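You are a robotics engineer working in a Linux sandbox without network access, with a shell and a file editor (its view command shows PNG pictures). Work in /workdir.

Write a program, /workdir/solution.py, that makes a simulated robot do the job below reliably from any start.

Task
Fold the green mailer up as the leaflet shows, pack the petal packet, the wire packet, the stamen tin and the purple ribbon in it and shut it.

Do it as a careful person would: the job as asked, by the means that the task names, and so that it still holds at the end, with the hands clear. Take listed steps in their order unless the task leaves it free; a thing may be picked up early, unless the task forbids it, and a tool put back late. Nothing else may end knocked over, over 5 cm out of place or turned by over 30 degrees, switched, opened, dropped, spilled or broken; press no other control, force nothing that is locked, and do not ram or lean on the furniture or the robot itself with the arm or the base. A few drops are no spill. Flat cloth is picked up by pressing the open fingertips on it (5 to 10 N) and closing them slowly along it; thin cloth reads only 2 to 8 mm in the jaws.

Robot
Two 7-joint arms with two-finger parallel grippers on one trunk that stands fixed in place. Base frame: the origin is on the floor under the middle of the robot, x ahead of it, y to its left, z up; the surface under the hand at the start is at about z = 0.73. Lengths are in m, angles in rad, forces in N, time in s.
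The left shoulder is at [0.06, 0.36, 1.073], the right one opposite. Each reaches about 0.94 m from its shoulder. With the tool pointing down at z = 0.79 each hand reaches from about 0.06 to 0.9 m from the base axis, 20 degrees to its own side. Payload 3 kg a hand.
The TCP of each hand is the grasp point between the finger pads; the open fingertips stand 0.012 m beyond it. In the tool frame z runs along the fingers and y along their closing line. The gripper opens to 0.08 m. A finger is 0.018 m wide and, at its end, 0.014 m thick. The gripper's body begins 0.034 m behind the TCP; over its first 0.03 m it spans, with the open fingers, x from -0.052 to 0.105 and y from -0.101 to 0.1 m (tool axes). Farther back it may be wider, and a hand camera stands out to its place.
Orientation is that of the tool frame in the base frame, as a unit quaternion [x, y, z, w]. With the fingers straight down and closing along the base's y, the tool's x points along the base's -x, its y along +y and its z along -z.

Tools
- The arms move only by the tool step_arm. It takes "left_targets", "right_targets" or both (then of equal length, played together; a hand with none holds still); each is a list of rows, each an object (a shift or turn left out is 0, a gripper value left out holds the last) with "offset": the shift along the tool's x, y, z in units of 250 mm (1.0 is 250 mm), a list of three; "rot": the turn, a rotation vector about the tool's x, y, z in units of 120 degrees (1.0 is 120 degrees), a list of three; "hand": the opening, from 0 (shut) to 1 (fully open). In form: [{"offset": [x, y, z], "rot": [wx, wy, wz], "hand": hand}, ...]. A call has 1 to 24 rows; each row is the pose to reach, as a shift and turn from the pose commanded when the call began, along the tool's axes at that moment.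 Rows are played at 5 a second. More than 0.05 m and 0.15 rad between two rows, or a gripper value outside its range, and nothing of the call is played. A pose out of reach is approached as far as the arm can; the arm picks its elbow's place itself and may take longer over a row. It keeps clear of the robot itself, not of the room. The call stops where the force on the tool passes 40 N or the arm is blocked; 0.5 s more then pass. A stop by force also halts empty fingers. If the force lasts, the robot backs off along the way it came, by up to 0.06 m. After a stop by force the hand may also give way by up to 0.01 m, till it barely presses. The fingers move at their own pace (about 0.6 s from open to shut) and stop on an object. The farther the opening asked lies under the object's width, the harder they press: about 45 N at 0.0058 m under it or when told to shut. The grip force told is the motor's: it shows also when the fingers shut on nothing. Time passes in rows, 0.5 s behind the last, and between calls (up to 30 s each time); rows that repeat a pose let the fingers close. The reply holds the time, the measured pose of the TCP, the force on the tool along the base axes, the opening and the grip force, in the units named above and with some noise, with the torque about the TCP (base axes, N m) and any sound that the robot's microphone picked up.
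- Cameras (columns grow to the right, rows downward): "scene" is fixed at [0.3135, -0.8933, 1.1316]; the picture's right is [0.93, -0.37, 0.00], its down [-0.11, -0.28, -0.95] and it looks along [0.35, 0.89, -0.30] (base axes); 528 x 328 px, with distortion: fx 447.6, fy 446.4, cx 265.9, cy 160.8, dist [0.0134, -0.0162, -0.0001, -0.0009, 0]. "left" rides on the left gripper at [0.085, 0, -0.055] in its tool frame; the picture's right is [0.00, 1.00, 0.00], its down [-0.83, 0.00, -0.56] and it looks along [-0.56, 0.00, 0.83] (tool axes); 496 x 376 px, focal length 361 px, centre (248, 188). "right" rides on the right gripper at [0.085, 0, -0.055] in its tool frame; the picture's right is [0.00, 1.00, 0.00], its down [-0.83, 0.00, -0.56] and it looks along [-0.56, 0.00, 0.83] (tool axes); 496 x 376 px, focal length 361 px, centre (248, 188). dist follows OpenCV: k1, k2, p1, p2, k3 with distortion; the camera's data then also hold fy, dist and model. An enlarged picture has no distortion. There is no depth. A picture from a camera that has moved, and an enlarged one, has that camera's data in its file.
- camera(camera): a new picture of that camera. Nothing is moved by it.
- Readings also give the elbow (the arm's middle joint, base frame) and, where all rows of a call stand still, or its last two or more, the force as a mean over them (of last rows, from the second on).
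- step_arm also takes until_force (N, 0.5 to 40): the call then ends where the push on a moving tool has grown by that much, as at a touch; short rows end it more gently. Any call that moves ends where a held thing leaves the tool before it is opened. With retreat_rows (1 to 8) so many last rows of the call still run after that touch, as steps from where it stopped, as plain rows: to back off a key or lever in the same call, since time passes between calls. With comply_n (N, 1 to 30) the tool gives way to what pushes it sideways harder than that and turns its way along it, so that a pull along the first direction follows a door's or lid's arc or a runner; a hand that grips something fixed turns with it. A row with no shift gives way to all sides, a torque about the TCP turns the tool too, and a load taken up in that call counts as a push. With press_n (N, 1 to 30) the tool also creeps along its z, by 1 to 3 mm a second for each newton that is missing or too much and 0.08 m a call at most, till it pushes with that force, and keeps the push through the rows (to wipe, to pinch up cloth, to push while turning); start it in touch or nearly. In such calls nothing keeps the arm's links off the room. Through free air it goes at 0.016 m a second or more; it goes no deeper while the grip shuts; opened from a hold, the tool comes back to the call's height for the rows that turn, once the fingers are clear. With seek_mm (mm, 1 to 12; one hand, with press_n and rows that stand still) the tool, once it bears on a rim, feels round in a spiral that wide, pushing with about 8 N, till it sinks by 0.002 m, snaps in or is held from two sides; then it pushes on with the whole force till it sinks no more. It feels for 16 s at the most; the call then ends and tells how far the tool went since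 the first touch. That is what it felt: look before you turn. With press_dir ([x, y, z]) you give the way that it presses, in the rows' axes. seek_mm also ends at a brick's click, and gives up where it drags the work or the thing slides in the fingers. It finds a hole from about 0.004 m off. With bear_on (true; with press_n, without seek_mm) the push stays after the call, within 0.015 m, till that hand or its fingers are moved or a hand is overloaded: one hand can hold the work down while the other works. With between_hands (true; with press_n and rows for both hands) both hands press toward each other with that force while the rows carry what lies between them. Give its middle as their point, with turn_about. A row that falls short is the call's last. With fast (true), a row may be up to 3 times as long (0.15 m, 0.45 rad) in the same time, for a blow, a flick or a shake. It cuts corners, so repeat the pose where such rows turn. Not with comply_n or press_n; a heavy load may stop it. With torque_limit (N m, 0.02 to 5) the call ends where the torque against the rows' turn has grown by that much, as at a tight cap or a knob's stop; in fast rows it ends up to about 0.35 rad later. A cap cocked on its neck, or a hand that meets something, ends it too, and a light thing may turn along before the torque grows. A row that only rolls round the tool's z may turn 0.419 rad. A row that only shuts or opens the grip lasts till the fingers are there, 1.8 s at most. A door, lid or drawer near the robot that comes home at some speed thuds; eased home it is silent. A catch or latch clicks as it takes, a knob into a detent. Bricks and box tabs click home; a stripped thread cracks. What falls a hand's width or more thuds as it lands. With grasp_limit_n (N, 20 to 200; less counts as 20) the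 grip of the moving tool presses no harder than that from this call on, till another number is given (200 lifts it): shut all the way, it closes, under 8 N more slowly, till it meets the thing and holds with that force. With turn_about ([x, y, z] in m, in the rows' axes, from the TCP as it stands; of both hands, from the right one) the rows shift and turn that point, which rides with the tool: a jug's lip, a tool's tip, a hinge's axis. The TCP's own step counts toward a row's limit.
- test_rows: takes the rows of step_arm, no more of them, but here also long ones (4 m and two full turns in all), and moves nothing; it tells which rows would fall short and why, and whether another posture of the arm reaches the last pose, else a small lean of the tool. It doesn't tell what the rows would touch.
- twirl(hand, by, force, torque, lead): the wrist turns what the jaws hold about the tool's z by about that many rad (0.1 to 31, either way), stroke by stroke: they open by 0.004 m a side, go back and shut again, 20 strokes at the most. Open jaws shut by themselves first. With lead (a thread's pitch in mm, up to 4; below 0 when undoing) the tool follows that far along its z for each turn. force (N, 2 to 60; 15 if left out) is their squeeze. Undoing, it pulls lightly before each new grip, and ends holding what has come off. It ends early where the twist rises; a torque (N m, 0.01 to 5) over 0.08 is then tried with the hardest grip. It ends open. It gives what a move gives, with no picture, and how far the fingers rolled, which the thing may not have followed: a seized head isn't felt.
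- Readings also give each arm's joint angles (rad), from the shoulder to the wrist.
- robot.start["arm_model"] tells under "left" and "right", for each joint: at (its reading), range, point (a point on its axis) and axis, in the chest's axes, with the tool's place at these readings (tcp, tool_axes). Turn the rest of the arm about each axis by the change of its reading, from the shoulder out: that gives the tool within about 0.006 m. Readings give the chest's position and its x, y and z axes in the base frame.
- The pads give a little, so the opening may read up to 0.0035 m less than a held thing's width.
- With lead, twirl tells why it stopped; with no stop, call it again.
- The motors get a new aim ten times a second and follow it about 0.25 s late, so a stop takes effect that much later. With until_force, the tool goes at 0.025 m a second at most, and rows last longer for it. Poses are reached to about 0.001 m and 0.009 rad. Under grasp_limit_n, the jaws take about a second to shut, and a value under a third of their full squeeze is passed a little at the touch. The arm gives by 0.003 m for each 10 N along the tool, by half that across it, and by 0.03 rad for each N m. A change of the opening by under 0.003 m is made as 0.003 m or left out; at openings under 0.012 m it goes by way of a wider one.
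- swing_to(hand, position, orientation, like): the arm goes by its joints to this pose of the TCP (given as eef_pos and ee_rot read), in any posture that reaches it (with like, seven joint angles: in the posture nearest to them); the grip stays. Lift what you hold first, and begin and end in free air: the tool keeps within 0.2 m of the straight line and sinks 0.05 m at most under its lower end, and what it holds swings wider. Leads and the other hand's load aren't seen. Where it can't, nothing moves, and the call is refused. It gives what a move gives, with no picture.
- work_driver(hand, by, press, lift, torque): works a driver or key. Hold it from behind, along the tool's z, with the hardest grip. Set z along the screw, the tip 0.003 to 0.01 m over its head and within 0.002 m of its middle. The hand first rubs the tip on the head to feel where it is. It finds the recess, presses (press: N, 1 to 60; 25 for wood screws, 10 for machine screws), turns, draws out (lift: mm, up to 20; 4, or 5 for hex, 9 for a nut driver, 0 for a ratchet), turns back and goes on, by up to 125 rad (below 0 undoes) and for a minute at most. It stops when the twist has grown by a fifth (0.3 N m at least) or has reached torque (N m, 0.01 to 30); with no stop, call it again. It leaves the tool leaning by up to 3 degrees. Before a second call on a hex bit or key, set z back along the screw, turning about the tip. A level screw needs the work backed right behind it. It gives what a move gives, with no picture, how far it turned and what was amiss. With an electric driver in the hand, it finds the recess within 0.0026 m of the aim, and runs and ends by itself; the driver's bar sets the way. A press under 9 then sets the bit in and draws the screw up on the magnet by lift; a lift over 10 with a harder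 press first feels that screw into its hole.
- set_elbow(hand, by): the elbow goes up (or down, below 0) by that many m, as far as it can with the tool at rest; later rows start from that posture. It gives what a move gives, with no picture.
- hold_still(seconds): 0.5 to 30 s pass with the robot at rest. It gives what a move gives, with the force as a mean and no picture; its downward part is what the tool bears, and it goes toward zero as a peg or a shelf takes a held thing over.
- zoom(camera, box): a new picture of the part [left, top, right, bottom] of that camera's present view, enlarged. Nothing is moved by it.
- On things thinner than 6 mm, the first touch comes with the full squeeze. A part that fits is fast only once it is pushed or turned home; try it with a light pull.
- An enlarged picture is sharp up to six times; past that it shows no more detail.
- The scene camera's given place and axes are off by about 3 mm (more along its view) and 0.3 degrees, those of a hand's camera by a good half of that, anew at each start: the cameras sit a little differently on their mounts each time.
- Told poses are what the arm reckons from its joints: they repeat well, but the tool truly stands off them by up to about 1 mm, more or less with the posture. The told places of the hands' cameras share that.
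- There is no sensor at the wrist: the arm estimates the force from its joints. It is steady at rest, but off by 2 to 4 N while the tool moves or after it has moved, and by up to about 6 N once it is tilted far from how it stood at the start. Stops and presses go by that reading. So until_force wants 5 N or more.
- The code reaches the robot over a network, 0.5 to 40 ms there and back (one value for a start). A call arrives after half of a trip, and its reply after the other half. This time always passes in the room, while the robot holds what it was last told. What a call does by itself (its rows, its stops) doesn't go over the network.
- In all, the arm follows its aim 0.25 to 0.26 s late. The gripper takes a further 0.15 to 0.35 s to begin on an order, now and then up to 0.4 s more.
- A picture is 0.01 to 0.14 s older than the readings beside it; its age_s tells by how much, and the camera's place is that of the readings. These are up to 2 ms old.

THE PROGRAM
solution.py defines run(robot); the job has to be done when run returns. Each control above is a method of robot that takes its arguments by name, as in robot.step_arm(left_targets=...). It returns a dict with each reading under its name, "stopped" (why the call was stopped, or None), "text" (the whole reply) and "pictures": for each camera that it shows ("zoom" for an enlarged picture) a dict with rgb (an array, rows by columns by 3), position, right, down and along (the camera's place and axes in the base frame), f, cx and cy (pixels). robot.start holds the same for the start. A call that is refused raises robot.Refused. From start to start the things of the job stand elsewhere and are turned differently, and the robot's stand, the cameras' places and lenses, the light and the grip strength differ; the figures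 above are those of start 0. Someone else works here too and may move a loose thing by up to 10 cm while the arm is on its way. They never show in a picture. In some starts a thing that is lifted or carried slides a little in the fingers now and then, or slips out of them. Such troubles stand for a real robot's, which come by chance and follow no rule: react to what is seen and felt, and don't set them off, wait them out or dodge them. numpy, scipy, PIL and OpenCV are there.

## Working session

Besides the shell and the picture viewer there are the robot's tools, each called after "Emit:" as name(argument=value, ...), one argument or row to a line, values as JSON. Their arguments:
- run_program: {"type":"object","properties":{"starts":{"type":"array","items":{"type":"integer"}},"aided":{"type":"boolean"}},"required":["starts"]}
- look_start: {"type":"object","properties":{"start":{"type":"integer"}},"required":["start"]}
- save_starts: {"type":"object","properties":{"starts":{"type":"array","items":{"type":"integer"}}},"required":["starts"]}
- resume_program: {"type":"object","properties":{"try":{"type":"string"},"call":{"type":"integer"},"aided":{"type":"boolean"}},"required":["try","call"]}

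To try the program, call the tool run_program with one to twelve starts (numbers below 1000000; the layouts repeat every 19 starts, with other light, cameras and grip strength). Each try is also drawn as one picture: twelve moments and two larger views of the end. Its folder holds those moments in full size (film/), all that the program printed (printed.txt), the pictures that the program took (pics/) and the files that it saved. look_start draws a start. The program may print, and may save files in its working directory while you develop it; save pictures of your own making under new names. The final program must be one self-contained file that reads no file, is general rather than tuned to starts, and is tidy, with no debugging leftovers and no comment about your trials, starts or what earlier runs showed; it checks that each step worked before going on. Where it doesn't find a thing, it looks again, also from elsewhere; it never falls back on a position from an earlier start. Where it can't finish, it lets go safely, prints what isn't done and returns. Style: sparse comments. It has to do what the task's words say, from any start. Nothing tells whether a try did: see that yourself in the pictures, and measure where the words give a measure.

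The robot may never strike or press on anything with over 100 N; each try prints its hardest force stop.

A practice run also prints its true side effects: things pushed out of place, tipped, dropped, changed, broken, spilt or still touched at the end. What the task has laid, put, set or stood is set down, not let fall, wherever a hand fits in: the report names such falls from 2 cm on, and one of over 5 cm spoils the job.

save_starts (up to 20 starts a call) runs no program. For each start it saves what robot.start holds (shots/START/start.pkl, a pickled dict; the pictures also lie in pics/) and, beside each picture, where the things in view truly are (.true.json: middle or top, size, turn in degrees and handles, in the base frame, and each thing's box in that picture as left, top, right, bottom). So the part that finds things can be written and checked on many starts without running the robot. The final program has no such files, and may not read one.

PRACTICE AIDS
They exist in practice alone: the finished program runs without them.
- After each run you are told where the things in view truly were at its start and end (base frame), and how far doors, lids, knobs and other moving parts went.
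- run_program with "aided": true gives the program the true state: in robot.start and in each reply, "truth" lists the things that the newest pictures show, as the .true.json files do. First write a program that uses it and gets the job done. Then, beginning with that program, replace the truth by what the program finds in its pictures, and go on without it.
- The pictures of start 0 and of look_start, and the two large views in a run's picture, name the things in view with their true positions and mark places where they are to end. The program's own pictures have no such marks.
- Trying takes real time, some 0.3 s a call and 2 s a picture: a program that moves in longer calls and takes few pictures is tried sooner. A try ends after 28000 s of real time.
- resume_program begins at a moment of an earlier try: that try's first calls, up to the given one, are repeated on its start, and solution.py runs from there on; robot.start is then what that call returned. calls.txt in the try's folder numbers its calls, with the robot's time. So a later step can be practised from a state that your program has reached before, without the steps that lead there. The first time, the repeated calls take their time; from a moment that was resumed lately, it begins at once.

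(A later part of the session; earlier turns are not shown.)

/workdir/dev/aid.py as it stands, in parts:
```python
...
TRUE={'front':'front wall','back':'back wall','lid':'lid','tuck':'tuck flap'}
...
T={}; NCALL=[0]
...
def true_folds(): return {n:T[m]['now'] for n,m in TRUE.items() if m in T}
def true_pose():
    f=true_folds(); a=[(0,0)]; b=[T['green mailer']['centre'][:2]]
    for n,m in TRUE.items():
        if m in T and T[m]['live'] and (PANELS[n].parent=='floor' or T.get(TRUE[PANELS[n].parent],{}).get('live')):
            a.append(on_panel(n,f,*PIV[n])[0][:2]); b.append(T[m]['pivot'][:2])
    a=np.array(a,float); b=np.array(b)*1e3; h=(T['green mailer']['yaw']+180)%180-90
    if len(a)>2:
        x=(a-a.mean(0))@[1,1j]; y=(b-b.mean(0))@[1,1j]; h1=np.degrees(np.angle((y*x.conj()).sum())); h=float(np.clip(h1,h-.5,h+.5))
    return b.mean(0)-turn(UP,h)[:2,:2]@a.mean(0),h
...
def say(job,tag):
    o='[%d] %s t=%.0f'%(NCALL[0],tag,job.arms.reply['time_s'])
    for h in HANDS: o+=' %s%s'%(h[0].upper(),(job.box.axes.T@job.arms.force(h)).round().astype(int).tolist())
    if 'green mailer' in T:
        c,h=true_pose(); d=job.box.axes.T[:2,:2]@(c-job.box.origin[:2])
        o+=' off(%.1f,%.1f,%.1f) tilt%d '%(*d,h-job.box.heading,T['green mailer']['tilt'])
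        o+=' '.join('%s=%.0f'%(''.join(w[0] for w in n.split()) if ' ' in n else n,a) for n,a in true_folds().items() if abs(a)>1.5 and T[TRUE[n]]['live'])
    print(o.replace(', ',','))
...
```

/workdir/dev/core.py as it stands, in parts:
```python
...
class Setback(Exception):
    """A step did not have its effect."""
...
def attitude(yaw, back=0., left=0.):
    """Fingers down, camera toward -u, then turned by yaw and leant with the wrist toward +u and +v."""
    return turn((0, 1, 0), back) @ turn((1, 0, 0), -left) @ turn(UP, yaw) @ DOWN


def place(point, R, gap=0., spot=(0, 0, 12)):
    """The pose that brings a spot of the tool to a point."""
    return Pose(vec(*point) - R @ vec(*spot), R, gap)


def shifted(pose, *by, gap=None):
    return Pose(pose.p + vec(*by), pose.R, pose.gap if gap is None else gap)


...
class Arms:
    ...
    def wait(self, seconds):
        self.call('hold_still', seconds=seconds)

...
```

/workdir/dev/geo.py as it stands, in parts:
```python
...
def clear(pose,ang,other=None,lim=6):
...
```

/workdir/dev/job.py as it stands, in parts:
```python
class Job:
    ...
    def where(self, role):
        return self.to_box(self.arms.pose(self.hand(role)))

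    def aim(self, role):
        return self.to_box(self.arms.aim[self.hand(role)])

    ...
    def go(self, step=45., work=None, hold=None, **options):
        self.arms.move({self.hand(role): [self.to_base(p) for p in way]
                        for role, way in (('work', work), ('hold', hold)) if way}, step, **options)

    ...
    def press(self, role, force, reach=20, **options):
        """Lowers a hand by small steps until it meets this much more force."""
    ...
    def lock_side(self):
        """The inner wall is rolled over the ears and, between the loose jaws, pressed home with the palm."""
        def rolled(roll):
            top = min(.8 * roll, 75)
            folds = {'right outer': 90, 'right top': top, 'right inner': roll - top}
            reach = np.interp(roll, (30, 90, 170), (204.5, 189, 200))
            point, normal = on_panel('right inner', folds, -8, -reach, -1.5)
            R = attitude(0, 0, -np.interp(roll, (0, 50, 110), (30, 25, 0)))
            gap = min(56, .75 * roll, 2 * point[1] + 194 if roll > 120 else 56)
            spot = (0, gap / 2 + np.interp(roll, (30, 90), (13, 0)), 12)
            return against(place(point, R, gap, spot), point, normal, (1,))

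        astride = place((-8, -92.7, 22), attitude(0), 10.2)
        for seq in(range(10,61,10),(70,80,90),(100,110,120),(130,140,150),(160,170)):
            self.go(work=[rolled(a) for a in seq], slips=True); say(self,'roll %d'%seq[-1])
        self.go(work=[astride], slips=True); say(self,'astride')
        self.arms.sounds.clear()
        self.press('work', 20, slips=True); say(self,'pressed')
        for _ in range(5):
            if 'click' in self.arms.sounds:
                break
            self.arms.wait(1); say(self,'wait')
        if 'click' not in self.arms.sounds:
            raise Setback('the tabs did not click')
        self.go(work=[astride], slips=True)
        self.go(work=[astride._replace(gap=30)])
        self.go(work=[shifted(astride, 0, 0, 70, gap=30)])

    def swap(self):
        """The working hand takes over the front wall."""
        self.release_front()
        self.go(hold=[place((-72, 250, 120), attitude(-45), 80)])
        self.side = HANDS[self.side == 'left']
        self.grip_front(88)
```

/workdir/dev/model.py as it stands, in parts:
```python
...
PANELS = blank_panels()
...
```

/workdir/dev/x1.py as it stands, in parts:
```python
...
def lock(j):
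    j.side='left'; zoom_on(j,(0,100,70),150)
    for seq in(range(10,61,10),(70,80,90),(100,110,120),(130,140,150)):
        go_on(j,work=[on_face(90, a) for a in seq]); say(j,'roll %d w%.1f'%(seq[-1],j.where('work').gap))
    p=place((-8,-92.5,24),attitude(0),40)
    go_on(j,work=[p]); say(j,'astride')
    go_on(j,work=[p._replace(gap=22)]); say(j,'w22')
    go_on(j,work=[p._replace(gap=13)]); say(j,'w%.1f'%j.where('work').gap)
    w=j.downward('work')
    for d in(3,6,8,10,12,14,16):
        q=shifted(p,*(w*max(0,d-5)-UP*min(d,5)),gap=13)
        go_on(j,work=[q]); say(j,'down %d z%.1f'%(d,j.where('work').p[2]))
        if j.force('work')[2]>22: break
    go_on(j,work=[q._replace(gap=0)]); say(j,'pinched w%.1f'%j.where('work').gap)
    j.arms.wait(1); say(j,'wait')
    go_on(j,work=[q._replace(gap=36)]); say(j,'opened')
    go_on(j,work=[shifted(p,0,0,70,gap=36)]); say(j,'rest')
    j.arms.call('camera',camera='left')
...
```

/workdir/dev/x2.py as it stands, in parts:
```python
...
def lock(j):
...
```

Emit:
resume_program(
  try="037_start0",
  call=87,
  aided=true,
)

```text
start 0: the program ran to its end; ended at 322 s after 99 calls; force stops 0; side effects: parcel front is still touched; parcel right side is still touched; parcel right inner is still touched; picture: runs/047_start0/film.png
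truly, at the start (base frame, m): green mailer middle [0.522, -0.161, 0.731], turned -87.0 degrees; petal packet middle [0.67, 0.237, 0.745], turned 120.0 degrees; green mailer inside top [0.526, -0.161, 0.733], turned -87.0 degrees; wire packet middle [0.743, 0.28, 0.744], turned 120.0 degrees; stamen tin middle [0.741, 0.117, 0.745], turned 30.0 degrees; purple ribbon middle [0.814, 0.16, 0.745], turned -150.0 degrees; green mailer right back ear middle [0.613, -0.273, 0.731], turned to 0.0 degrees (shut 90.0, open 0.0); green mailer right lid wing middle [0.698, -0.257, 0.731], turned to 0.0 degrees (shut 90.0, open 0.0); green mailer back wall middle [0.608, -0.156, 0.731], turned to -0.0 degrees (shut 90.0, open 0.0); green mailer right outer wall middle [0.529, -0.286, 0.731], turned to -0.0 degrees (shut 90.0, open 0.0); green mailer lid middle [0.691, -0.151, 0.731], turned to -0.0 degrees (shut 90.0, open 0.0); green mailer right wall top middle [0.531, -0.318, 0.731], turned to 0.0 degrees (shut 90.0, open 0.0); green mailer right inner wall middle [0.533, -0.35, 0.731], turned to 0.0 degrees (shut 90.0, open 0.0); green mailer tuck flap middle [0.771, -0.146, 0.731], turned to -0.0 degrees (shut 90.0, open 0.0); green mailer right front ear middle [0.445, -0.283, 0.731], turned to -0.0 degrees (shut 90.0, open 0.0); green mailer left lid wing middle [0.686, -0.045, 0.731], turned to 0.0 degrees (shut 90.0, open 0.0)
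truly, at the end (base frame, m): green mailer middle [0.533, -0.237, 0.731], turned -90.0 degrees; purple ribbon middle [0.814, 0.16, 0.745], turned -150.0 degrees; green mailer right inner wall middle [0.532, -0.323, 0.763], turned to 104.9 degrees (shut 90.0, open 0.0); green mailer right outer wall middle [0.532, -0.333, 0.761], turned to 90.4 degrees (shut 90.0, open 0.0); green mailer right wall top middle [0.532, -0.329, 0.791], turned to 69.5 degrees (shut 90.0, open 0.0); green mailer right front ear middle [0.5, -0.329, 0.76], turned to 90.0 degrees (shut 90.0, open 0.0); green mailer right back ear middle [0.565, -0.33, 0.76], turned to 90.0 degrees (shut 90.0, open 0.0); green mailer left front ear middle [0.501, -0.144, 0.76], turned to 89.5 degrees (shut 90.0, open 0.0); green mailer front wall middle [0.476, -0.237, 0.76], turned to 88.0 degrees (shut 90.0, open 0.0); green mailer left inner wall middle [0.534, -0.148, 0.762], turned to 95.7 degrees (shut 90.0, open 0.0); green mailer left wall top middle [0.534, -0.144, 0.79], turned to 83.5 degrees (shut 90.0, open 0.0); green mailer left outer wall middle [0.534, -0.141, 0.761], turned to 89.5 degrees (shut 90.0, open 0.0); green mailer right lid wing middle [0.592, -0.343, 0.845], turned to 0.6 degrees (shut 90.0, open 0.0); green mailer back wall middle [0.591, -0.237, 0.761], turned to 88.2 degrees (shut 90.0, open 0.0); green mailer lid middle [0.593, -0.237, 0.844], turned to 0.1 degrees (shut 90.0, open 0.0); green mailer tuck flap middle [0.596, -0.238, 0.925], turned to 0.0 degrees (shut 90.0, open 0.0)
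truly, parts that move: green mailer right back ear turns from 90 (shut) to 0 (open) degrees: 0 at the start, -47.8 to 158.3 on the way, 90 at the end; green mailer right lid wing turns from 90 (shut) to 0 (open) degrees: 0 at the start, 0 to 0.7 on the way, 0.6 at the end; green mailer back wall turns from 90 (shut) to 0 (open) degrees: -0 at the start, -0 to 153.3 on the way, 88.2 at the end; green mailer right outer wall turns from 90 (shut) to 0 (open) degrees: -0 at the start, -0 to 90.4 on the way, 90.4 at the end; green mailer lid turns from 90 (shut) to 0 (open) degrees: -0 at the start, -0.3 to 1.3 on the way, 0.1 at the end; green mailer right wall top turns from 90 (shut) to 0 (open) degrees: 0 at the start, 0 to 98.4 on the way, 69.5 at the end; green mailer right inner wall turns from 90 (shut) to 0 (open) degrees: 0 at the start, 0 to 104.9 on the way, 104.9 at the end; green mailer tuck flap turns from 90 (shut) to 0 (open) degrees: -0 at the start, -0 to -0 on the way, 0 at the end
 lo=90 lt=84 li=96 rfe=86
[81] under t=300 L[0,0,-3] R[1,0,-1] off(-0.7,6.0,0.1) tilt13 front=88 back=88 lfe=90 lo=90 lt=84 li=96 rfe=86 rbe=92
[82] down t=302 L[0,2,-2] R[0,-2,1] off(-0.4,0.1,0.3) tilt1 front=88 back=88 lfe=90 lo=90 lt=84 li=96 rfe=86 rbe=92 ro=26 rt=10 ri=9
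[83] up t=305 L[1,0,-1] R[0,-1,0] off(-0.7,-0.7,0.3) tilt0 front=88 back=88 lfe=90 lo=90 lt=84 li=96 rfe=89 rbe=92 ro=84 rt=8 ri=7
[84] == side2 t=305 L[1,0,-1] R[0,-1,0] off(-0.7,-0.7,0.3) tilt0 front=88 lfe=90 lbe=90 lo=90 lt=84 li=96 rfe=89 rbe=92 ro=84 rt=8 ri=7
[86] == top t=305 L[1,0,-1] R[0,-1,0] off(-0.7,-0.7,0.3) tilt0 front=88 lfe=90 lbe=90 lo=90 lt=84 li=96 rfe=89 rbe=92 ro=84 rt=8 ri=7
[87] roll 60 t=306 L[1,-2,-1] R[2,-1,3] off(-1.4,-1.3,-0.2) tilt0 front=88 lfe=90 lbe=90 lo=90 lt=84 li=96 rfe=90 rbe=92 ro=90 rt=47 ri=12
[88] roll 90 t=308 L[1,-1,-2] R[0,1,2] off(-1.6,-1.2,-0.3) tilt0 front=88 lfe=90 lbe=90 lo=90 lt=84 li=96 rfe=89 rbe=92 ro=87 rt=80 ri=12
[89] roll 120 t=309 L[0,0,-2] R[-1,-1,4] off(-1.5,-0.9,-0.2) tilt0 front=88 lfe=90 lbe=90 lo=90 lt=84 li=96 rfe=89 rbe=92 ro=89 rt=98 ri=17
[90] roll 150 t=311 L[1,-2,-2] R[0,1,3] off(-1.6,-1.6,-0.3) tilt0 front=88 lfe=90 lbe=90 lo=90 lt=84 li=96 rfe=89 rbe=90 ro=89 rt=98 ri=48
[91] roll 170 t=312 L[1,-5,-3] R[-2,5,10] off(-1.9,-2.9,-0.5) tilt0 front=88 lfe=90 lbe=90 lo=90 lt=84 li=96 rfe=89 rbe=89 ro=89 rt=97 ri=64
[92] astride t=313 L[1,-4,-4] R[0,1,8] off(-2.2,-2.1,-0.3) tilt0 front=88 lfe=90 lbe=90 lo=90 lt=84 li=96 rfe=90 rbe=90 ro=90 rt=75 ri=95
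[93] pressed t=314 L[1,-6,-4] R[0,1,27] off(-2.2,-2.1,-0.3) tilt0 front=88 lfe=90 lbe=90 lo=90 lt=84 li=96 rfe=90 rbe=90 ro=90 rt=73 ri=98
[94] wait t=316 L[0,-4,-3] R[1,1,24] off(-1.8,-2.2,-0.5) tilt0 front=88 lfe=90 lbe=90 lo=90 lt=84 li=96 rfe=90 rbe=90 ro=90 rt=72 ri=100
[95] wait t=317 L[0,-4,-3] R[4,0,24] off(-1.9,-2.2,-0.5) tilt0 front=88 lfe=90 lbe=90 lo=90 lt=84 li=96 rfe=90 rbe=90 ro=90 rt=71 ri=102
[96] wait t=319 L[0,-4,-3] R[3,0,24] off(-1.9,-2.1,-0.5) tilt0 front=88 lfe=90 lbe=90 lo=90 lt=84 li=96 rfe=90 rbe=90 ro=90 rt=70 ri=104
[97] wait t=320 L[1,-5,-4] R[2,0,26] off(-1.9,-2.1,-0.5) tilt0 front=88 lfe=90 lbe=90 lo=90 lt=84 li=96 rfe=90 rbe=90 ro=90 rt=70 ri=104
[98] wait t=322 L[1,-5,-4] R[2,0,26] off(-1.9,-2.1,-0.5) tilt0 front=88 lfe=90 lbe=90 lo=90 lt=84 li=96 rfe=90 rbe=90 ro=90 rt=70 ri=105
[98] SETBACK the tabs did not click t=322 L[1,-5,-4] R[2,0,26] off(-1.9,-2.1,-0.5) tilt0 front=88 lfe=90 lbe=90 lo=90 lt=84 li=96 rfe=90 rbe=90 ro=90 rt=70 ri=105
```

```bash
cd /workdir; cut -c1-170 $(ls -d runs/*|tail -1)/printed.txt | head -36
```

```text
[1] look t=139 L[-1,0,0] R[0,0,0] off(0.0,0.0,0.0) tilt0 front=84 back=36 lfe=-9 rfe=-9
[6] held t=146 L[4,-4,20] R[0,-1,1] off(-0.2,-0.2,0.0) tilt0 front=84 back=36 lfe=-9
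[9] dwell t=163 L[2,-2,21] R[3,1,12] off(-3.7,0.1,-0.8) tilt0 front=83 back=153 lfe=-9 rbe=-48
[11] rest t=172 L[2,-2,20] R[1,0,0] off(-3.5,0.1,-0.7) tilt0 front=83 back=90 lfe=-9 rbe=-21
[13] == overfold_back t=173 L[1,0,0] R[0,0,0] off(-3.1,0.3,-0.6) tilt0 front=83 back=90 lfe=-9 rbe=-21
[14] look t=173 L[1,0,0] R[0,0,0] off(0.0,0.0,0.0) tilt0 front=83 back=90 lfe=-9 rbe=-21
[20] == shift t=181 L[0,0,-1] R[0,-1,1] off(-0.9,-0.7,-0.1) tilt0 front=88 back=86 lfe=-9 lbe=-21 rfe=-9
[21] ready t=184 L[0,0,-1] R[1,0,0] off(-0.8,-0.5,-0.0) tilt0 front=88 back=85 lfe=-9 lbe=-21 rbe=-21
[22] ear t=187 L[-1,3,-1] R[2,-3,1] off(-0.7,0.2,-0.1) tilt0 front=88 back=93 lfe=-9 rfe=-9 rbe=48
[23] ear t=189 L[1,1,-2] R[0,0,0] off(-0.4,-0.1,0.2) tilt0 front=88 back=90 lfe=-9 rfe=-9 rbe=102
[24] ear t=191 L[1,1,-2] R[-1,0,-1] off(-0.2,0.0,0.3) tilt0 front=88 back=84 lfe=-9 rfe=-9 rbe=158
[25] dwell t=197 L[1,1,-2] R[-1,0,-1] off(-0.1,-0.1,0.4) tilt0 front=88 back=83 lfe=-9 rfe=-9 rbe=158
[26] rest t=200 L[0,1,-2] R[0,1,0] off(-0.7,-0.4,-0.0) tilt0 front=88 back=82 lfe=-9 rfe=-9 rbe=93
[27] == fold_back_ear t=200 L[0,1,-2] R[0,1,0] off(-0.8,-0.4,0.0) tilt0 front=88 back=82 lfe=-9 rfe=-9 rbe=93
[30] dwell t=212 L[0,1,-1] R[0,0,2] off(-1.4,-0.6,-0.2) tilt0 front=88 back=82 lfe=-9 rfe=147 rbe=92
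[31] rest t=214 L[1,0,-1] R[1,-1,0] off(-0.9,-0.5,-0.1) tilt0 front=88 back=82 lfe=-9 rfe=86 rbe=92
[32] == fold_front_ear t=214 L[1,0,-1] R[1,-1,0] off(-1.0,-0.5,-0.0) tilt0 front=88 back=82 lfe=-9 rfe=86 rbe=92
[38] == swap t=223 L[0,-1,2] R[0,0,0] off(-0.4,-0.4,0.2) tilt0 front=88 back=81 lfe=-9 rfe=86 rbe=92
[39] ready t=226 L[1,0,-2] R[1,0,0] off(-0.5,-0.9,0.1) tilt0 front=88 back=81 rfe=86 rbe=92
[40] ear t=230 L[0,3,2] R[0,-1,0] off(-0.5,-0.8,0.1) tilt0 front=88 back=92 lfe=-9 rfe=86 rbe=92
[41] ear t=233 L[0,2,4] R[2,-2,0] off(0.4,-0.8,-0.2) tilt0 front=88 back=90 lfe=-9 rfe=86 rbe=92
[42] ear t=235 L[0,2,2] R[2,-1,0] off(0.4,-0.9,-0.2) tilt0 front=88 back=81 lfe=-9 rfe=86 rbe=92
[43] dwell t=242 L[0,2,2] R[2,-1,0] off(0.4,-0.9,-0.2) tilt0 front=88 back=80 lfe=-9 rfe=86 rbe=92
[44] rest t=244 L[0,0,1] R[1,-2,1] off(-0.3,-0.4,0.2) tilt0 front=88 back=80 lfe=-9 rfe=86 rbe=92
[45] == fold_back_ear t=244 L[0,0,1] R[1,-2,1] off(-0.3,-0.4,0.2) tilt0 front=88 back=80 lfe=-9 rfe=86 rbe=92
[48] dwell t=257 L[1,0,1] R[0,-2,1] off(-0.5,-0.4,0.2) tilt0 front=88 back=80 lfe=149 rfe=86 rbe=92
[49] rest t=258 L[1,0,0] R[1,-1,0] off(-0.5,-0.4,0.2) tilt0 front=88 back=80 lfe=87 rfe=86 rbe=92
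[50] == fold_front_ear t=258 L[1,0,0] R[1,-1,0] off(-0.5,-0.4,0.2) tilt0 front=88 back=80 lfe=87 rfe=86 rbe=92
[52] tipped t=262 L[0,0,1] R[1,-1,-1] off(0.7,-3.9,0.5) tilt12 front=80 back=80 lfe=87 rfe=86 rbe=92 ro=5 rt=2 ri=2
[53] under t=264 L[0,-1,-2] R[1,-1,-1] off(0.6,-3.9,0.5) tilt12 front=80 back=80 lfe=87 lo=3 rfe=86 rbe=92 ro=5 rt=2 ri=2
[54] down t=265 L[-1,1,-2] R[2,-1,0] off(0.2,-1.5,-0.3) tilt0 front=88 back=80 lfe=87 lo=26 lt=10 li=9 rfe=86 rbe=92
[55] up t=268 L[0,1,-1] R[1,-1,0] off(0.2,-0.7,-0.1) tilt0 front=88 back=80 lfe=89 lo=84 lt=7 li=7 rfe=86 rbe=92
[56] == side1 t=268 L[0,1,-1] R[1,-1,0] off(0.2,-0.7,-0.1) tilt0 front=88 back=80 lfe=89 lo=84 lt=7 li=6 rfe=86 rbe=92
[58] == top t=268 L[0,1,-1] R[1,-1,0] off(0.2,-0.7,-0.1) tilt0 front=88 back=80 lfe=89 lo=84 lt=7 li=6 rfe=86 rbe=92
[59] roll 60 t=270 L[1,0,3] R[1,1,1] off(0.2,-0.4,0.0) tilt0 front=88 back=80 lfe=90 lo=90 lt=46 li=13 rfe=86 rbe=92
[60] roll 90 t=271 L[2,0,5] R[1,0,-1] off(0.1,-0.7,0.0) tilt0 front=88 back=81 lfe=89 lo=88 lt=74 li=14 rfe=86 rbe=92
```

```bash
cd /workdir && cut -c1-170 runs/047*/printed.txt | sed -n 37,50p; grep -n "" runs/047*/calls.txt | sed -n '168,174p'
```

```text
[61] roll 120 t=272 L[0,0,5] R[0,0,0] off(0.2,-1.1,-0.0) tilt0 front=88 back=82 lfe=90 lo=89 lt=78 li=39 rfe=86 rbe=92
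[62] roll 150 t=274 L[1,-1,4] R[1,0,0] off(0.0,-0.4,0.1) tilt0 front=88 back=82 lfe=89 lo=89 lt=79 li=69 rfe=86 rbe=92
[63] roll 170 t=274 L[1,-3,2] R[1,2,1] off(0.0,-0.1,0.2) tilt0 front=88 back=82 lfe=89 lo=89 lt=79 li=89 rfe=86 rbe=92
[64] astride t=276 L[0,-1,4] R[0,1,0] off(0.2,-0.5,0.1) tilt0 front=88 back=83 lfe=90 lo=90 lt=69 li=111 rfe=86 rbe=92
    > 67 heard: click, click
[68] pressed t=281 L[3,-6,22] R[1,2,0] off(-0.3,-0.1,0.4) tilt0 front=88 back=87 lfe=90 lo=90 lt=86 li=94 rfe=86 rbe=92
[72] == lock_side t=284 L[0,0,3] R[1,-1,0] off(0.2,-0.9,0.0) tilt0 front=88 back=88 lfe=90 lo=90 lt=84 li=96 rfe=86 rbe=92
[78] == swap t=295 L[0,0,-1] R[0,0,2] off(-1.0,-0.8,-0.0) tilt0 front=88 back=88 lfe=90 lo=90 lt=84 li=96 rfe=86 rbe=92
[80] tipped t=299 L[1,0,-3] R[0,-2,0] off(-0.9,7.7,0.5) tilt13 front=88 back=88 lfe=90 lo=90 lt=84 li=96 rfe=86
[81] under t=300 L[0,0,-3] R[1,0,-1] off(-0.7,6.0,0.1) tilt13 front=88 back=88 lfe=90 lo=90 lt=84 li=96 rfe=86 rbe=92
[82] down t=302 L[0,2,-2] R[0,-2,1] off(-0.4,0.1,0.3) tilt1 front=88 back=88 lfe=90 lo=90 lt=84 li=96 rfe=86 rbe=92 ro=26 rt=10 ri=9
[83] up t=305 L[1,0,-1] R[0,-1,0] off(-0.7,-0.7,0.3) tilt0 front=88 back=88 lfe=90 lo=90 lt=84 li=96 rfe=89 rbe=92 ro=84 rt=8 ri=7
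[84] == side2 t=305 L[1,0,-1] R[0,-1,0] off(-0.7,-0.7,0.3) tilt0 front=88 lfe=90 lbe=90 lo=90 lt=84 li=96 rfe=89 rbe=92 ro=84 rt=8 ri=7
[86] == top t=305 L[1,0,-1] R[0,-1,0] off(-0.7,-0.7,0.3) tilt0 front=88 lfe=90 lbe=90 lo=90 lt=84 li=96 rfe=89 rbe=92 ro=84 rt=8 ri=7
168:168 300.3 s step_arm
169:169 302.3 s step_arm
170:170 304.6 s step_arm
171:171 304.6 s zoom
172:172 304.7 s zoom
173:173 304.7 s zoom
174:174 306.4 s step_arm
```

```bash
cd /workdir && python3 - <<'E'
s=open('dev/job.py').read()
i=s.index("        self.go(work=[astride], slips=True); say(self,'astride')"); k=s.index("    def swap(self)")
s=s[:i]+'''        self.seat_tabs()

    def seat_tabs(self):
        astride = place((-8, -92.7, 22), attitude(0), 10.2)
        self.arms.sounds.clear()
        self.go(work=[astride._replace(gap=self.aim('work').gap)], slips=True); say(self,'astride')
        self.go(work=[astride._replace(gap=0)], slips=True); say(self,'pinched')
        if 'click' not in self.arms.sounds:
            self.go(work=[astride], slips=True); say(self,'loose')
            self.press('work', 22, slips=True); say(self,'pressed')
        for _ in range(5):
            if 'click' in self.arms.sounds:
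                break
            self.arms.wait(1); say(self,'wait')
        if 'click' not in self.arms.sounds:
            raise Setback('the tabs did not click')
        self.go(work=[astride._replace(gap=self.aim('work').gap)], slips=True)
        self.go(work=[astride._replace(gap=30)])
        self.go(work=[shifted(astride, 0, 0, 70, gap=30)])

'''+s[k:]
open('dev/job.py','w').write(s)
E
dev/b "top,J.seat_tabs,J.release_front"
```

```text
(no output)
```

Emit:
resume_program(
  try="047_start0",
  call=178,
  aided=true,
)

```text
start 0: the program ran to its end; ended at 314 s after 6 calls; force stops 1, the hardest at 40 N; side effects: parcel front is still touched; parcel right side is still touched; parcel right inner is still touched; picture: runs/048_start0/film.png
truly, at the start (base frame, m): green mailer middle [0.522, -0.161, 0.731], turned -87.0 degrees; petal packet middle [0.67, 0.237, 0.745], turned 120.0 degrees; green mailer inside top [0.526, -0.161, 0.733], turned -87.0 degrees; wire packet middle [0.743, 0.28, 0.744], turned 120.0 degrees; stamen tin middle [0.741, 0.117, 0.745], turned 30.0 degrees; purple ribbon middle [0.814, 0.16, 0.745], turned -150.0 degrees; green mailer right back ear middle [0.613, -0.273, 0.731], turned to 0.0 degrees (shut 90.0, open 0.0); green mailer right lid wing middle [0.698, -0.257, 0.731], turned to 0.0 degrees (shut 90.0, open 0.0); green mailer back wall middle [0.608, -0.156, 0.731], turned to -0.0 degrees (shut 90.0, open 0.0); green mailer right outer wall middle [0.529, -0.286, 0.731], turned to -0.0 degrees (shut 90.0, open 0.0); green mailer lid middle [0.691, -0.151, 0.731], turned to -0.0 degrees (shut 90.0, open 0.0); green mailer right wall top middle [0.531, -0.318, 0.731], turned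 to 0.0 degrees (shut 90.0, open 0.0); green mailer right inner wall middle [0.533, -0.35, 0.731], turned to 0.0 degrees (shut 90.0, open 0.0); green mailer tuck flap middle [0.771, -0.146, 0.731], turned to -0.0 degrees (shut 90.0, open 0.0); green mailer right front ear middle [0.445, -0.283, 0.731], turned to -0.0 degrees (shut 90.0, open 0.0); green mailer left lid wing middle [0.686, -0.045, 0.731], turned to 0.0 degrees (shut 90.0, open 0.0)
truly, at the end (base frame, m): green mailer middle [0.532, -0.24, 0.732], turned -90.0 degrees; purple ribbon middle [0.814, 0.16, 0.745], turned -150.0 degrees; green mailer right inner wall middle [0.531, -0.329, 0.763], turned to 105.6 degrees (shut 90.0, open 0.0); green mailer right outer wall middle [0.531, -0.336, 0.761], turned to 90.0 degrees (shut 90.0, open 0.0); green mailer right wall top middle [0.531, -0.332, 0.79], turned to 74.7 degrees (shut 90.0, open 0.0); green mailer right front ear middle [0.499, -0.332, 0.76], turned to 89.6 degrees (shut 90.0, open 0.0); green mailer right back ear middle [0.564, -0.333, 0.76], turned to 89.6 degrees (shut 90.0, open 0.0); green mailer left front ear middle [0.5, -0.147, 0.76], turned to 89.5 degrees (shut 90.0, open 0.0); green mailer front wall middle [0.474, -0.24, 0.76], turned to 88.1 degrees (shut 90.0, open 0.0); green mailer left inner wall middle [0.532, -0.151, 0.762], turned to 95.8 degrees (shut 90.0, open 0.0); green mailer left wall top middle [0.532, -0.147, 0.79], turned to 83.5 degrees (shut 90.0, open 0.0); green mailer left outer wall middle [0.532, -0.144, 0.761], turned to 89.5 degrees (shut 90.0, open 0.0); green mailer right lid wing middle [0.591, -0.346, 0.845], turned to 0.6 degrees (shut 90.0, open 0.0); green mailer back wall middle [0.589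, -0.24, 0.761], turned to 87.9 degrees (shut 90.0, open 0.0); green mailer lid middle [0.592, -0.241, 0.845], turned to 0.2 degrees (shut 90.0, open 0.0); green mailer tuck flap middle [0.595, -0.241, 0.925], turned to 0.0 degrees (shut 90.0, open 0.0)
truly, parts that move: green mailer right back ear turns from 90 (shut) to 0 (open) degrees: 0 at the start, -47.8 to 158.3 on the way, 89.6 at the end; green mailer right lid wing turns from 90 (shut) to 0 (open) degrees: 0 at the start, 0 to 0.7 on the way, 0.6 at the end; green mailer back wall turns from 90 (shut) to 0 (open) degrees: -0 at the start, -0 to 153.3 on the way, 87.9 at the end; green mailer right outer wall turns from 90 (shut) to 0 (open) degrees: -0 at the start, -0 to 90.1 on the way, 90 at the end; green mailer lid turns from 90 (shut) to 0 (open) degrees: -0 at the start, -0.3 to 1.3 on the way, 0.2 at the end; green mailer right wall top turns from 90 (shut) to 0 (open) degrees: 0 at the start, 0 to 98.4 on the way, 74.7 at the end; green mailer right inner wall turns from 90 (shut) to 0 (open) degrees: 0 at the start, 0 to 105.6 on the way, 105.6 at the end; green mailer tuck flap turns from 90 (shut) to 0 (open) degrees: -0 at the start, -0 to -0 on the way, 0 at the end
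[1] look t=312 L[1,-5,-3] R[-2,5,10] off(0.0,0.0,0.0) tilt0 front=88 back=88 lfe=90 lt=84 li=96 rfe=89 rbe=89 ro=89 rt=97 ri=64
[3] == top t=312 L[1,-5,-3] R[-2,5,10] off(0.2,5.0,-0.4) tilt0 front=88 back=88 lfe=90 lo=90 lt=84 li=96 rfe=89 rbe=89 ro=89 rt=97 ri=64
[4] astride t=313 L[2,-9,-4] R[0,10,16] off(-0.8,2.8,-0.5) tilt0 front=88 back=88 lfe=90 lo=90 lt=84 li=96 rfe=89 rbe=89 ro=89 rt=97 ri=64
    > 5 stops so far: 1, the hardest at 40 N
    > 5 stopped in row 1 (right hand): the force on the tool passed its limit at 40 N (the readings are from after the stop); the commanded pose is now the me
[5] SETBACK a hand was stopped: stopped in row 1 (right hand): the force on the tool passed its limit at 40 N (the reading t=314 L[-1,4,0] R[2,-6,7] off(-1.4,2.8,-0.2) tilt0 front=88 back=88 lfe=90 lo=90 lt=84 li=96 rfe=90 rbe=90 ro=90 rt=75 ri=106
```

```bash
cd /workdir && python3 - <<'E'
s=open('dev/aid.py').read()
s=s.replace("""        if m in T and T[m]['live'] and (PANELS[n].parent=='floor' or T.get(TRUE[PANELS[n].parent],{}).get('live')):""","""        if chain(n):""")
s=s.replace("def true_pose():","def chain(n): return n=='floor' or (T.get(TRUE[n],{}).get('live') and chain(PANELS[n].parent))\ndef true_pose():")
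open('dev/aid.py','w').write(s)
s=open('dev/job.py').read()
s=s.replace("""        astride = place((-8, -92.7, 22), attitude(0), 10.2)
        for seq in(range(10,61,10),(70,80,90),(100,110,120),(130,140,150),(160,170)):""","""        for seq in(range(10,61,10),(70,80,90),(100,110,120),(130,140,150)):""")
i=s.index("        self.go(work=[astride._replace(gap=self.aim('work').gap)], slips=True); say(self,'astride')"); k=s.index("        if 'click' not in self.arms.sounds:\n            self.go(work=[astride], slips")
s=s[:i]+'''        def closed_to(gap):
            return place((-8, -98 + max(gap, 10) / 2, 22 + .15 * gap), attitude(0), gap)

        self.go(work=[closed_to(38)], slips=True); say(self,'astride')
        for g in (32,26,20,14,8,2):
            self.go(work=[closed_to(g)], slips=True); say(self,'g%d w%.1f f%d'%(g,self.where('work').gap,self.arms.reply[self.side+'_finger_force']))
'''+s[k:]
open('dev/job.py','w').write(s)
E
dev/b "top,J.seat_tabs,J.release_front"
```

```text
(no output)
```

Emit:
resume_program(
  try="047_start0",
  call=177,
  aided=true,
)

```text
start 0: the program ran to its end; ended at 326 s after 18 calls; force stops 0; side effects: none; picture: runs/049_start0/film.png
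truly, at the start (base frame, m): green mailer middle [0.522, -0.161, 0.731], turned -87.0 degrees; petal packet middle [0.67, 0.237, 0.745], turned 120.0 degrees; green mailer inside top [0.526, -0.161, 0.733], turned -87.0 degrees; wire packet middle [0.743, 0.28, 0.744], turned 120.0 degrees; stamen tin middle [0.741, 0.117, 0.745], turned 30.0 degrees; purple ribbon middle [0.814, 0.16, 0.745], turned -150.0 degrees; green mailer right back ear middle [0.613, -0.273, 0.731], turned to 0.0 degrees (shut 90.0, open 0.0); green mailer right lid wing middle [0.698, -0.257, 0.731], turned to 0.0 degrees (shut 90.0, open 0.0); green mailer back wall middle [0.608, -0.156, 0.731], turned to -0.0 degrees (shut 90.0, open 0.0); green mailer right outer wall middle [0.529, -0.286, 0.731], turned to -0.0 degrees (shut 90.0, open 0.0); green mailer lid middle [0.691, -0.151, 0.731], turned to -0.0 degrees (shut 90.0, open 0.0); green mailer right wall top middle [0.531, -0.318, 0.731], turned to 0.0 degrees (shut 90.0, open 0.0); green mailer right inner wall middle [0.533, -0.35, 0.731], turned to 0.0 degrees (shut 90.0, open 0.0); green mailer tuck flap middle [0.771, -0.146, 0.731], turned to -0.0 degrees (shut 90.0, open 0.0); green mailer right front ear middle [0.445, -0.283, 0.731], turned to -0.0 degrees (shut 90.0, open 0.0); green mailer left lid wing middle [0.686, -0.045, 0.731], turned to 0.0 degrees (shut 90.0, open 0.0)
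truly, at the end (base frame, m): green mailer middle [0.534, -0.235, 0.731], turned -90.0 degrees; green mailer inside top [0.538, -0.235, 0.733], turned -90.0 degrees; green mailer right wall top middle [0.534, -0.328, 0.79], turned to 81.2 degrees (shut 90.0, open 0.0); green mailer right lid wing middle [0.592, -0.341, 0.845], turned to 0.6 degrees (shut 90.0, open 0.0); green mailer left wall top middle [0.534, -0.143, 0.79], turned to 83.4 degrees (shut 90.0, open 0.0); green mailer left front ear middle [0.502, -0.143, 0.76], turned to 89.5 degrees (shut 90.0, open 0.0); green mailer right inner wall middle [0.534, -0.324, 0.762], turned to 98.0 degrees (shut 90.0, open 0.0); green mailer right outer wall middle [0.534, -0.331, 0.761], turned to 89.6 degrees (shut 90.0, open 0.0); green mailer right front ear middle [0.501, -0.328, 0.76], turned to 89.5 degrees (shut 90.0, open 0.0); green mailer right back ear middle [0.566, -0.328, 0.76], turned to 89.5 degrees (shut 90.0, open 0.0); green mailer left inner wall middle [0.534, -0.146, 0.762], turned to 95.8 degrees (shut 90.0, open 0.0); green mailer left outer wall middle [0.534, -0.139, 0.761], turned to 89.5 degrees (shut 90.0, open 0.0); green mailer front wall middle [0.477, -0.235, 0.76], turned to 88.9 degrees (shut 90.0, open 0.0); green mailer lid middle [0.592, -0.235, 0.844], turned to 0.0 degrees (shut 90.0, open 0.0); green mailer back wall middle [0.591, -0.235, 0.761], turned to 89.1 degrees (shut 90.0, open 0.0); leaflet middle [0.945, -0.286, 0.863], turned -100.0 degrees
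truly, parts that move: green mailer right back ear turns from 90 (shut) to 0 (open) degrees: 0 at the start, -47.8 to 158.3 on the way, 89.5 at the end; green mailer right lid wing turns from 90 (shut) to 0 (open) degrees: 0 at the start, 0 to 0.7 on the way, 0.6 at the end; green mailer back wall turns from 90 (shut) to 0 (open) degrees: -0 at the start, -0 to 153.3 on the way, 89.1 at the end; green mailer right outer wall turns from 90 (shut) to 0 (open) degrees: -0 at the start, -0 to 90.3 on the way, 89.6 at the end; green mailer lid turns from 90 (shut) to 0 (open) degrees: -0 at the start, -0.3 to 1.3 on the way, 0 at the end; green mailer right wall top turns from 90 (shut) to 0 (open) degrees: 0 at the start, 0 to 98.9 on the way, 81.2 at the end; green mailer right inner wall turns from 90 (shut) to 0 (open) degrees: 0 at the start, 0 to 99.4 on the way, 98 at the end; green mailer tuck flap turns from 90 (shut) to 0 (open) degrees: -0 at the start, -0 to -0 on the way, 0 at the end
[1] look t=311 L[1,-2,-2] R[0,1,3] off(0.0,0.0,0.0) tilt0 front=88 back=88 lfe=90 lt=84 li=96 rfe=89 rbe=90 ro=89 rt=98 ri=48
[3] == top t=311 L[1,-2,-2] R[0,1,3] off(0.1,-0.1,-0.0) tilt0 front=88 back=88 lfe=90 lo=90 lt=84 li=96 rfe=89 rbe=90 ro=89 rt=98 ri=48
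[4] astride t=313 L[0,-2,-2] R[0,-1,2] off(0.1,0.1,-0.1) tilt0 front=88 back=88 lfe=90 lo=90 lt=84 li=96 rfe=89 rbe=89 ro=88 rt=98 ri=42
[5] g32 w32.4 f0 t=314 L[1,-3,-2] R[0,1,1] off(0.2,-0.0,-0.1) tilt0 front=88 back=88 lfe=90 lo=90 lt=84 li=96 rfe=89 rbe=89 ro=89 rt=98 ri=48
[6] g26 w26.6 f1 t=315 L[0,-3,-1] R[1,2,1] off(-0.2,-0.3,-0.2) tilt0 front=88 back=88 lfe=90 lo=90 lt=84 li=96 rfe=90 rbe=90 ro=90 rt=99 ri=56
[7] g20 w21.6 f12 t=316 L[1,-5,-2] R[0,3,2] off(0.2,-0.7,-0.2) tilt0 front=88 back=88 lfe=90 lo=90 lt=84 li=96 rfe=89 rbe=89 ro=89 rt=97 ri=64
    > 8 stopped in row 1 (right hand): the held thing left the tool; the commanded pose is now the measured one
[9] g14 w14.4 f0 t=319 L[1,-1,-1] R[0,0,0] off(1.3,1.1,0.1) tilt0 front=88 back=88 lfe=90 lo=90 lt=84 li=96 rfe=90 rbe=90 ro=90 rt=80 ri=99
    > 10 heard: click, click
[10] g8 w9.4 f28 t=320 L[1,-3,-1] R[-1,2,0] off(0.8,0.0,0.1) tilt0 front=88 back=89 lfe=90 lo=90 lt=83 li=96 rfe=90 rbe=90 ro=90 rt=81 ri=99
[11] g2 w9.4 f27 t=321 L[1,-3,-1] R[-1,1,2] off(0.8,0.2,0.2) tilt0 front=88 back=89 lfe=90 lo=90 lt=83 li=96 rfe=90 rbe=90 ro=90 rt=81 ri=99
[15] == seat_tabs t=323 L[0,0,0] R[1,1,0] off(0.5,0.9,0.0) tilt1 front=89 back=89 lfe=90 lo=90 lt=83 li=96 rfe=90 rbe=90 ro=90 rt=81 ri=98
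[18] == release_front t=326 L[0,0,-2] R[1,1,1] off(0.6,1.2,0.3) tilt0 front=89 back=89 lfe=90 lo=90 lt=83 li=96 rfe=90 rbe=90 ro=90 rt=81 ri=98
```

```bash
cd /workdir
cat dev/kin.py dev/geo.py
```

```text
import pickle,json,numpy as np
from geo import *
AM=pickle.load(open('/workdir/shots/0/start.pkl','rb'))['arm_model']; CH=np.array([0,0,1.073])
POSES=json.load(open('/workdir/dev/poses.json'))
def rod(a,t):
    K=np.array([[0,-a[2],a[1]],[a[2],0,-a[0]],[-a[1],a[0],0]]); return np.eye(3)+np.sin(t)*K+(1-np.cos(t))*K@K
def fk(h,q):
    m=AM[h]; R=np.eye(3); t=CH.copy(); P=[];Ax=[]
    for a,p,q0,qi in zip(np.array(m['axis']),np.array(m['point']),m['at'],q):
        a=a/np.linalg.norm(a); P.append(R@p+t); Ax.append(R@a); Ri=rod(a,qi-q0); t=t+R@(p-Ri@p); R=R@Ri
    return R@m['tcp']+t,R@np.array(m['tool_axes']).T,np.array(P),np.array(Ax)
def twist(R,h):
    z=-R[:,2]; ax=np.cross([0,0,1.],z); n=np.linalg.norm(ax); tv=ax/n*np.arctan2(n,z[2]) if n>1e-9 else ax*0
    Y=Rot.from_rotvec(-tv).as_matrix()@R@DOWN; y=np.degrees(np.arctan2(Y[1,0],Y[0,0])); c=-90 if h=='left' else 65
    return tv,(y-c+180)%360-180+c
def ik(h,p,R,q=None):
    lo,hi=np.array(AM[h]['range']).T
    if q is None:
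        s=-1 if h=='left' else 1; az=np.arctan2(p[1]+.36*s,p[0]-.06); q=np.array([s*az,.5,0,2.,0,.7,-s*(twist(R,h)[1]*D-az)]); q=np.clip(q,lo,hi)
    for i in range(60):
        t,Rt,P,Ax=fk(h,q); e=np.r_[p-t,.3*Rot.from_matrix(R@Rt.T).as_rotvec()]
        J=np.vstack([np.cross(Ax,t-P).T,.3*Ax.T]); Ji=J.T@np.linalg.inv(J@J.T+2e-4*np.eye(6))
        g=np.array([0,0,-.1*q[2],0,-.02*q[4],0,0])+np.maximum(lo+.3-q,0)*.3+np.minimum(hi-.3-q,0)*.3
        dq=Ji@e+(np.eye(7)-Ji@J)@g*(i<50); q=np.clip(q+dq*min(1,.3/np.abs(dq).max()),lo,hi)
    return q,np.linalg.norm(e)*1e3,min((q-lo).min(),(hi-q).min())
def caps(h,q):
    t,R,P,Ax=fk(h,q); seg=lambda a,b,r:[(a+(b-a)*s,r) for s in np.linspace(0,1,6)]
    f=P[4]-Ax[4]*.384*np.sign(Ax[4]@(P[4]-P[3]))
    return seg(P[1],P[3],.065)+seg(f,P[4],.06)+seg(P[4],P[6]+0,.055)+seg(t-R[:,2]*.15,t-R[:,2]*.25,.048)
def world(pose,lay):
    x,y,h=lay; M=Rz(h); return np.array([x,y,.73])+M@pose[0]*1e-3,M@pose[1]
def reach(tag,pairs,lays=None):
    """pairs: list of (left pose|None, right pose|None)"""
    out=[]
    for i,lay in (enumerate(POSES) if lays is None else lays.items()):
        err={'left':0,'right':0}; mg={'left':9,'right':9}; gap=999; low=999
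        for pr in pairs:
            C=[]
            for h,ps in zip(('left','right'),pr):
                if ps is None: continue
                q,e,m=ik(h,*world(ps,lay)); err[h]=max(err[h],e); mg[h]=min(mg[h],m); C.append(caps(h,q))
                low=min(low,min(c[2]-r-.73 for c,r in C[-1])*1e3)
            if len(C)==2: gap=min(gap,min(np.linalg.norm(a-b)-r-s for a,r in C[0] for b,s in C[1])*1e3)
        f=''.join(' %s%s'%(h[0].upper(),'!%d'%err[h] if err[h]>2 else '~%.2f'%mg[h]) for h in err if err[h]>2 or mg[h]<.15)
        if gap<30: f+=' gap%d'%gap
        if low<35: f+=' low%d'%low
        if f: out.append('%s:%s'%(i,f))
    print(tag,'reach:',' |'.join(out) or 'ok')
import numpy as np, cv2
from scipy.spatial.transform import Rotation as Rot
D=np.pi/180
def mirror(P): return [(u,-v) for u,v in P]
def flip(P): return [(-u,v) for u,v in P]
EAR=[(59.5,92.5),(112,92.5),(111,119),(96.5,145),(64,145),(59.5,140)]
WING=[(117.5,84.5),(217.5,84.5),(200.5,133.5),(164,133.5),(143,121),(127,108),(119,95)]
PAN={'base':(None,None,None,[(-56.5,-95.5),(56.5,-95.5),(56.5,95.5),(-56.5,95.5)]),
 'front':('base',(-56.5,0),(-1,0),[(-114.5,-93),(-56.5,-93),(-56.5,93),(-114.5,93)]),
 'back':('base',(56.5,0),(1,0),[(114.5,-93),(56.5,-93),(56.5,93),(114.5,93)]),
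 'lid':('back',(114.5,0),(1,0),[(114.5,-85),(224,-85),(224,85),(114.5,85)]),
 'tuck':('lid',(224,0),(1,0),[(224,-80),(254,-80),(270,-74),(276,-58),(276,58),(270,74),(254,80),(224,80)])}
for s,n in((1,'l'),(-1,'r')):
    m=(lambda P:P) if s>0 else mirror
    PAN[n+'fe']=('front',(0,92.5*s),(0,s),m(flip(EAR))); PAN[n+'be']=('back',(0,92.5*s),(0,s),m(EAR))
    PAN[n+'wing']=('lid',(0,84.5*s),(0,s),m(WING))
    PAN[n+'out']=('base',(0,96*s),(0,s),m([(-58,96),(58,96),(58,154),(-58,154)]))
    PAN[n+'top']=(n+'out',(0,154*s),(0,s),m([(-54,154),(54,154),(54,160.5),(-54,160.5)]))
    PAN[n+'in']=(n+'top',(0,160.5*s),(0,s),m([(-54,160.5),(54,160.5),(50.5,217),(40,220),(-40,220),(-50.5,217)]))
def frames(ang):
    T={}
    for n,(par,h,d,P) in PAN.items():
        if par is None: T[n]=(np.eye(3),np.array([0,0,1.5])); continue
        R0,t0=T[par]; ax=np.cross([*d,0],[0,0,1.]); R=Rot.from_rotvec(ax*ang.get(n,0)*D).as_matrix(); h=np.array([*h,0.])
        T[n]=(R0@R,t0+R0@(h-R@h))
    return T
def polyd(Q,P):
    P=np.array(P,float); d=np.full(len(Q),1e9); ins=np.zeros(len(Q),bool)
    for a,b in zip(P,np.roll(P,-1,0)):
        e=b-a; t=np.clip((Q-a)@e/(e@e),0,1); d=np.minimum(d,np.hypot(*(Q-a-t[:,None]*e).T))
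        if e[1]: ins^=((a[1]>Q[:,1])!=(b[1]>Q[:,1]))&(Q[:,0]<a[0]+(Q[:,1]-a[1])*e[0]/e[1])
    return np.where(ins,-d,d)
def loft(secs,st=3):
    out=[]
    for (z0,*a),(z1,*b) in zip(secs,secs[1:]):
        for t in np.linspace(0,1,int(abs(z1-z0)/st)+2):
            x0,x1,y0,y1=np.array(a)*(1-t)+np.array(b)*t; z=z0+(z1-z0)*t
            xs=np.linspace(x0,x1,int((x1-x0)/st)+2); ys=np.linspace(y0,y1,int((y1-y0)/st)+2)
            X,Y=np.meshgrid(xs,ys); m=np.ones(X.shape,bool)
            if 0<t<1: m[1:-1,1:-1]=False
            out.append(np.c_[X[m],Y[m],np.full(m.sum(),z)])
    return np.vstack(out)
def cyl(a,b,r,st=6):
    a,b=np.array(a,float),np.array(b,float); d=b-a; L=np.linalg.norm(d); d/=L
    x=np.cross(d,[.3,.5,.8]); x/=np.linalg.norm(x); y=np.cross(d,x); t=np.linspace(0,2*np.pi,int(6.28*r/st)+4)
    return np.vstack([a+d*s+r*(np.cos(t)[:,None]*x+np.sin(t)[:,None]*y) for s in np.linspace(0,L,int(L/st)+2)])
FIXED={'body':loft([(-34,-19,19,-98,98),(-42,-22,22,-101,101),(-105,-29,29,-96,96)],4),'box':loft([(-45,-52,-29,-22,22),(-81,-52,-29,-22,22)]),
 'cam':np.vstack([loft([(-50,92,100,-13,13),(-65,75,110,-13,13),(-82,86,94,-13,13)]),cyl((28,0,-93),(80,0,-73),6,3)]),'wrist':cyl((0,0,-105),(0,0,-270),50)}
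_h={}
def hand(w):
    w=round(w)
    if w not in _h:
        t=loft([(12,-6,6,0,13),(8,-9,9,0,13),(-5,-9,9,0,13)],2); f=loft([(-5.5,-9,9,6,15),(-22,-10.5,10.5,11,24.5),(-34,-10.5,10.5,11,24.5)],2)
        o=np.array([0,w/2,0]); m=np.array([1,-1,1])
        _h[w]=dict(FIXED,**{'tip+':t+o,'tip-':(t+o)*m,'fl+':f+o,'fl-':(f+o)*m})
    return _h[w]
def cloud(pose):
    p,R,w=pose; return {k:v@R.T+p for k,v in hand(w).items()}
def clear(pose,ang,other=None,lim=6):
    T=frames(ang); out={}; C=cloud(pose)
    for k,X in C.items():
        out[k,'table']=X[:,2].min()
        for n,(R,t) in T.items():
            Q=(X-t)@R; m=np.abs(Q[:,2])<lim+1.5
            if not m.any(): continue
            a=polyd(Q[m,:2],PAN[n][3]); b=np.abs(Q[m,2])-1.5
            out[k,n]=np.where((a>0)&(b>0),np.hypot(a,b),np.maximum(a,b)).min()
    if other is not None:
        from scipy.spatial import cKDTree
        O=cloud(other); tr=cKDTree(np.vstack(list(O.values())))
        for k,X in C.items(): out[k,'other']=tr.query(X[::2],distance_upper_bound=40)[0].min()-12
    return {k:round(float(v),1) for k,v in out.items() if v<lim}
def sweep(tag,steps,lim=6):
    """steps: (label,pose,ang,other)"""
    W={}
    for lab,pose,ang,other in steps:
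        for k,v in clear(pose,ang,other,lim).items():
            w=W.setdefault(k,[v,lab,lab,lab]); w[3]=lab
            if v<w[0]: w[0],w[1]=v,lab
    print(tag+':','; '.join('%s/%s %.1f@%s[%s..%s]'%(*k,*w) for k,w in W.items()))
def draw(poses,ang,fn='/tmp/d.png',views=((0,0),(90,0),(0,90),(-40,25)),S=1.1):
    ims=[]
    for az,el in views:
        V=Rot.from_euler('zy',[-az,-el],degrees=True).as_matrix(); im=np.full((480,520,3),255,'u1')
        pr=lambda X:np.c_[260-(X@V.T)[:,1]*S,(360 if el<80 else 260)-(X@V.T)[:,2]*S].astype('i4')
        for n,(R,t) in frames(ang).items():
            cv2.polylines(im,[pr(np.c_[np.array(PAN[n][3],float),np.zeros(len(PAN[n][3]))]@R.T+t)],True,(0,140,0),2)
        for pose,c in zip(poses,((200,80,0),(0,60,200))):
            for k,X in cloud(pose).items(): cv2.polylines(im,[cv2.convexHull(pr(X))],True,c,1)
        ims.append(im)
    cv2.imwrite(fn,np.vstack([np.hstack(ims[:2]),np.hstack(ims[2:])]) if len(ims)==4 else np.hstack(ims))
def Rx(a): return Rot.from_euler('x',a*D).as_matrix()
def Ry(a): return Rot.from_euler('y',a*D).as_matrix()
def Rz(a): return Rot.from_euler('z',a*D).as_matrix()
DOWN=np.diag([-1.,1,-1]); A=lambda *a: np.array(a,float)
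def cs(a): return np.cos(a*D),np.sin(a*D)
def ori(yaw,lu=0,lv=0): return Ry(lu)@Rx(-lv)@Rz(yaw)@DOWN
def at(p,R,e=(0,0,12),w=0): return (A(*p)-R@A(*e),R,w)
```

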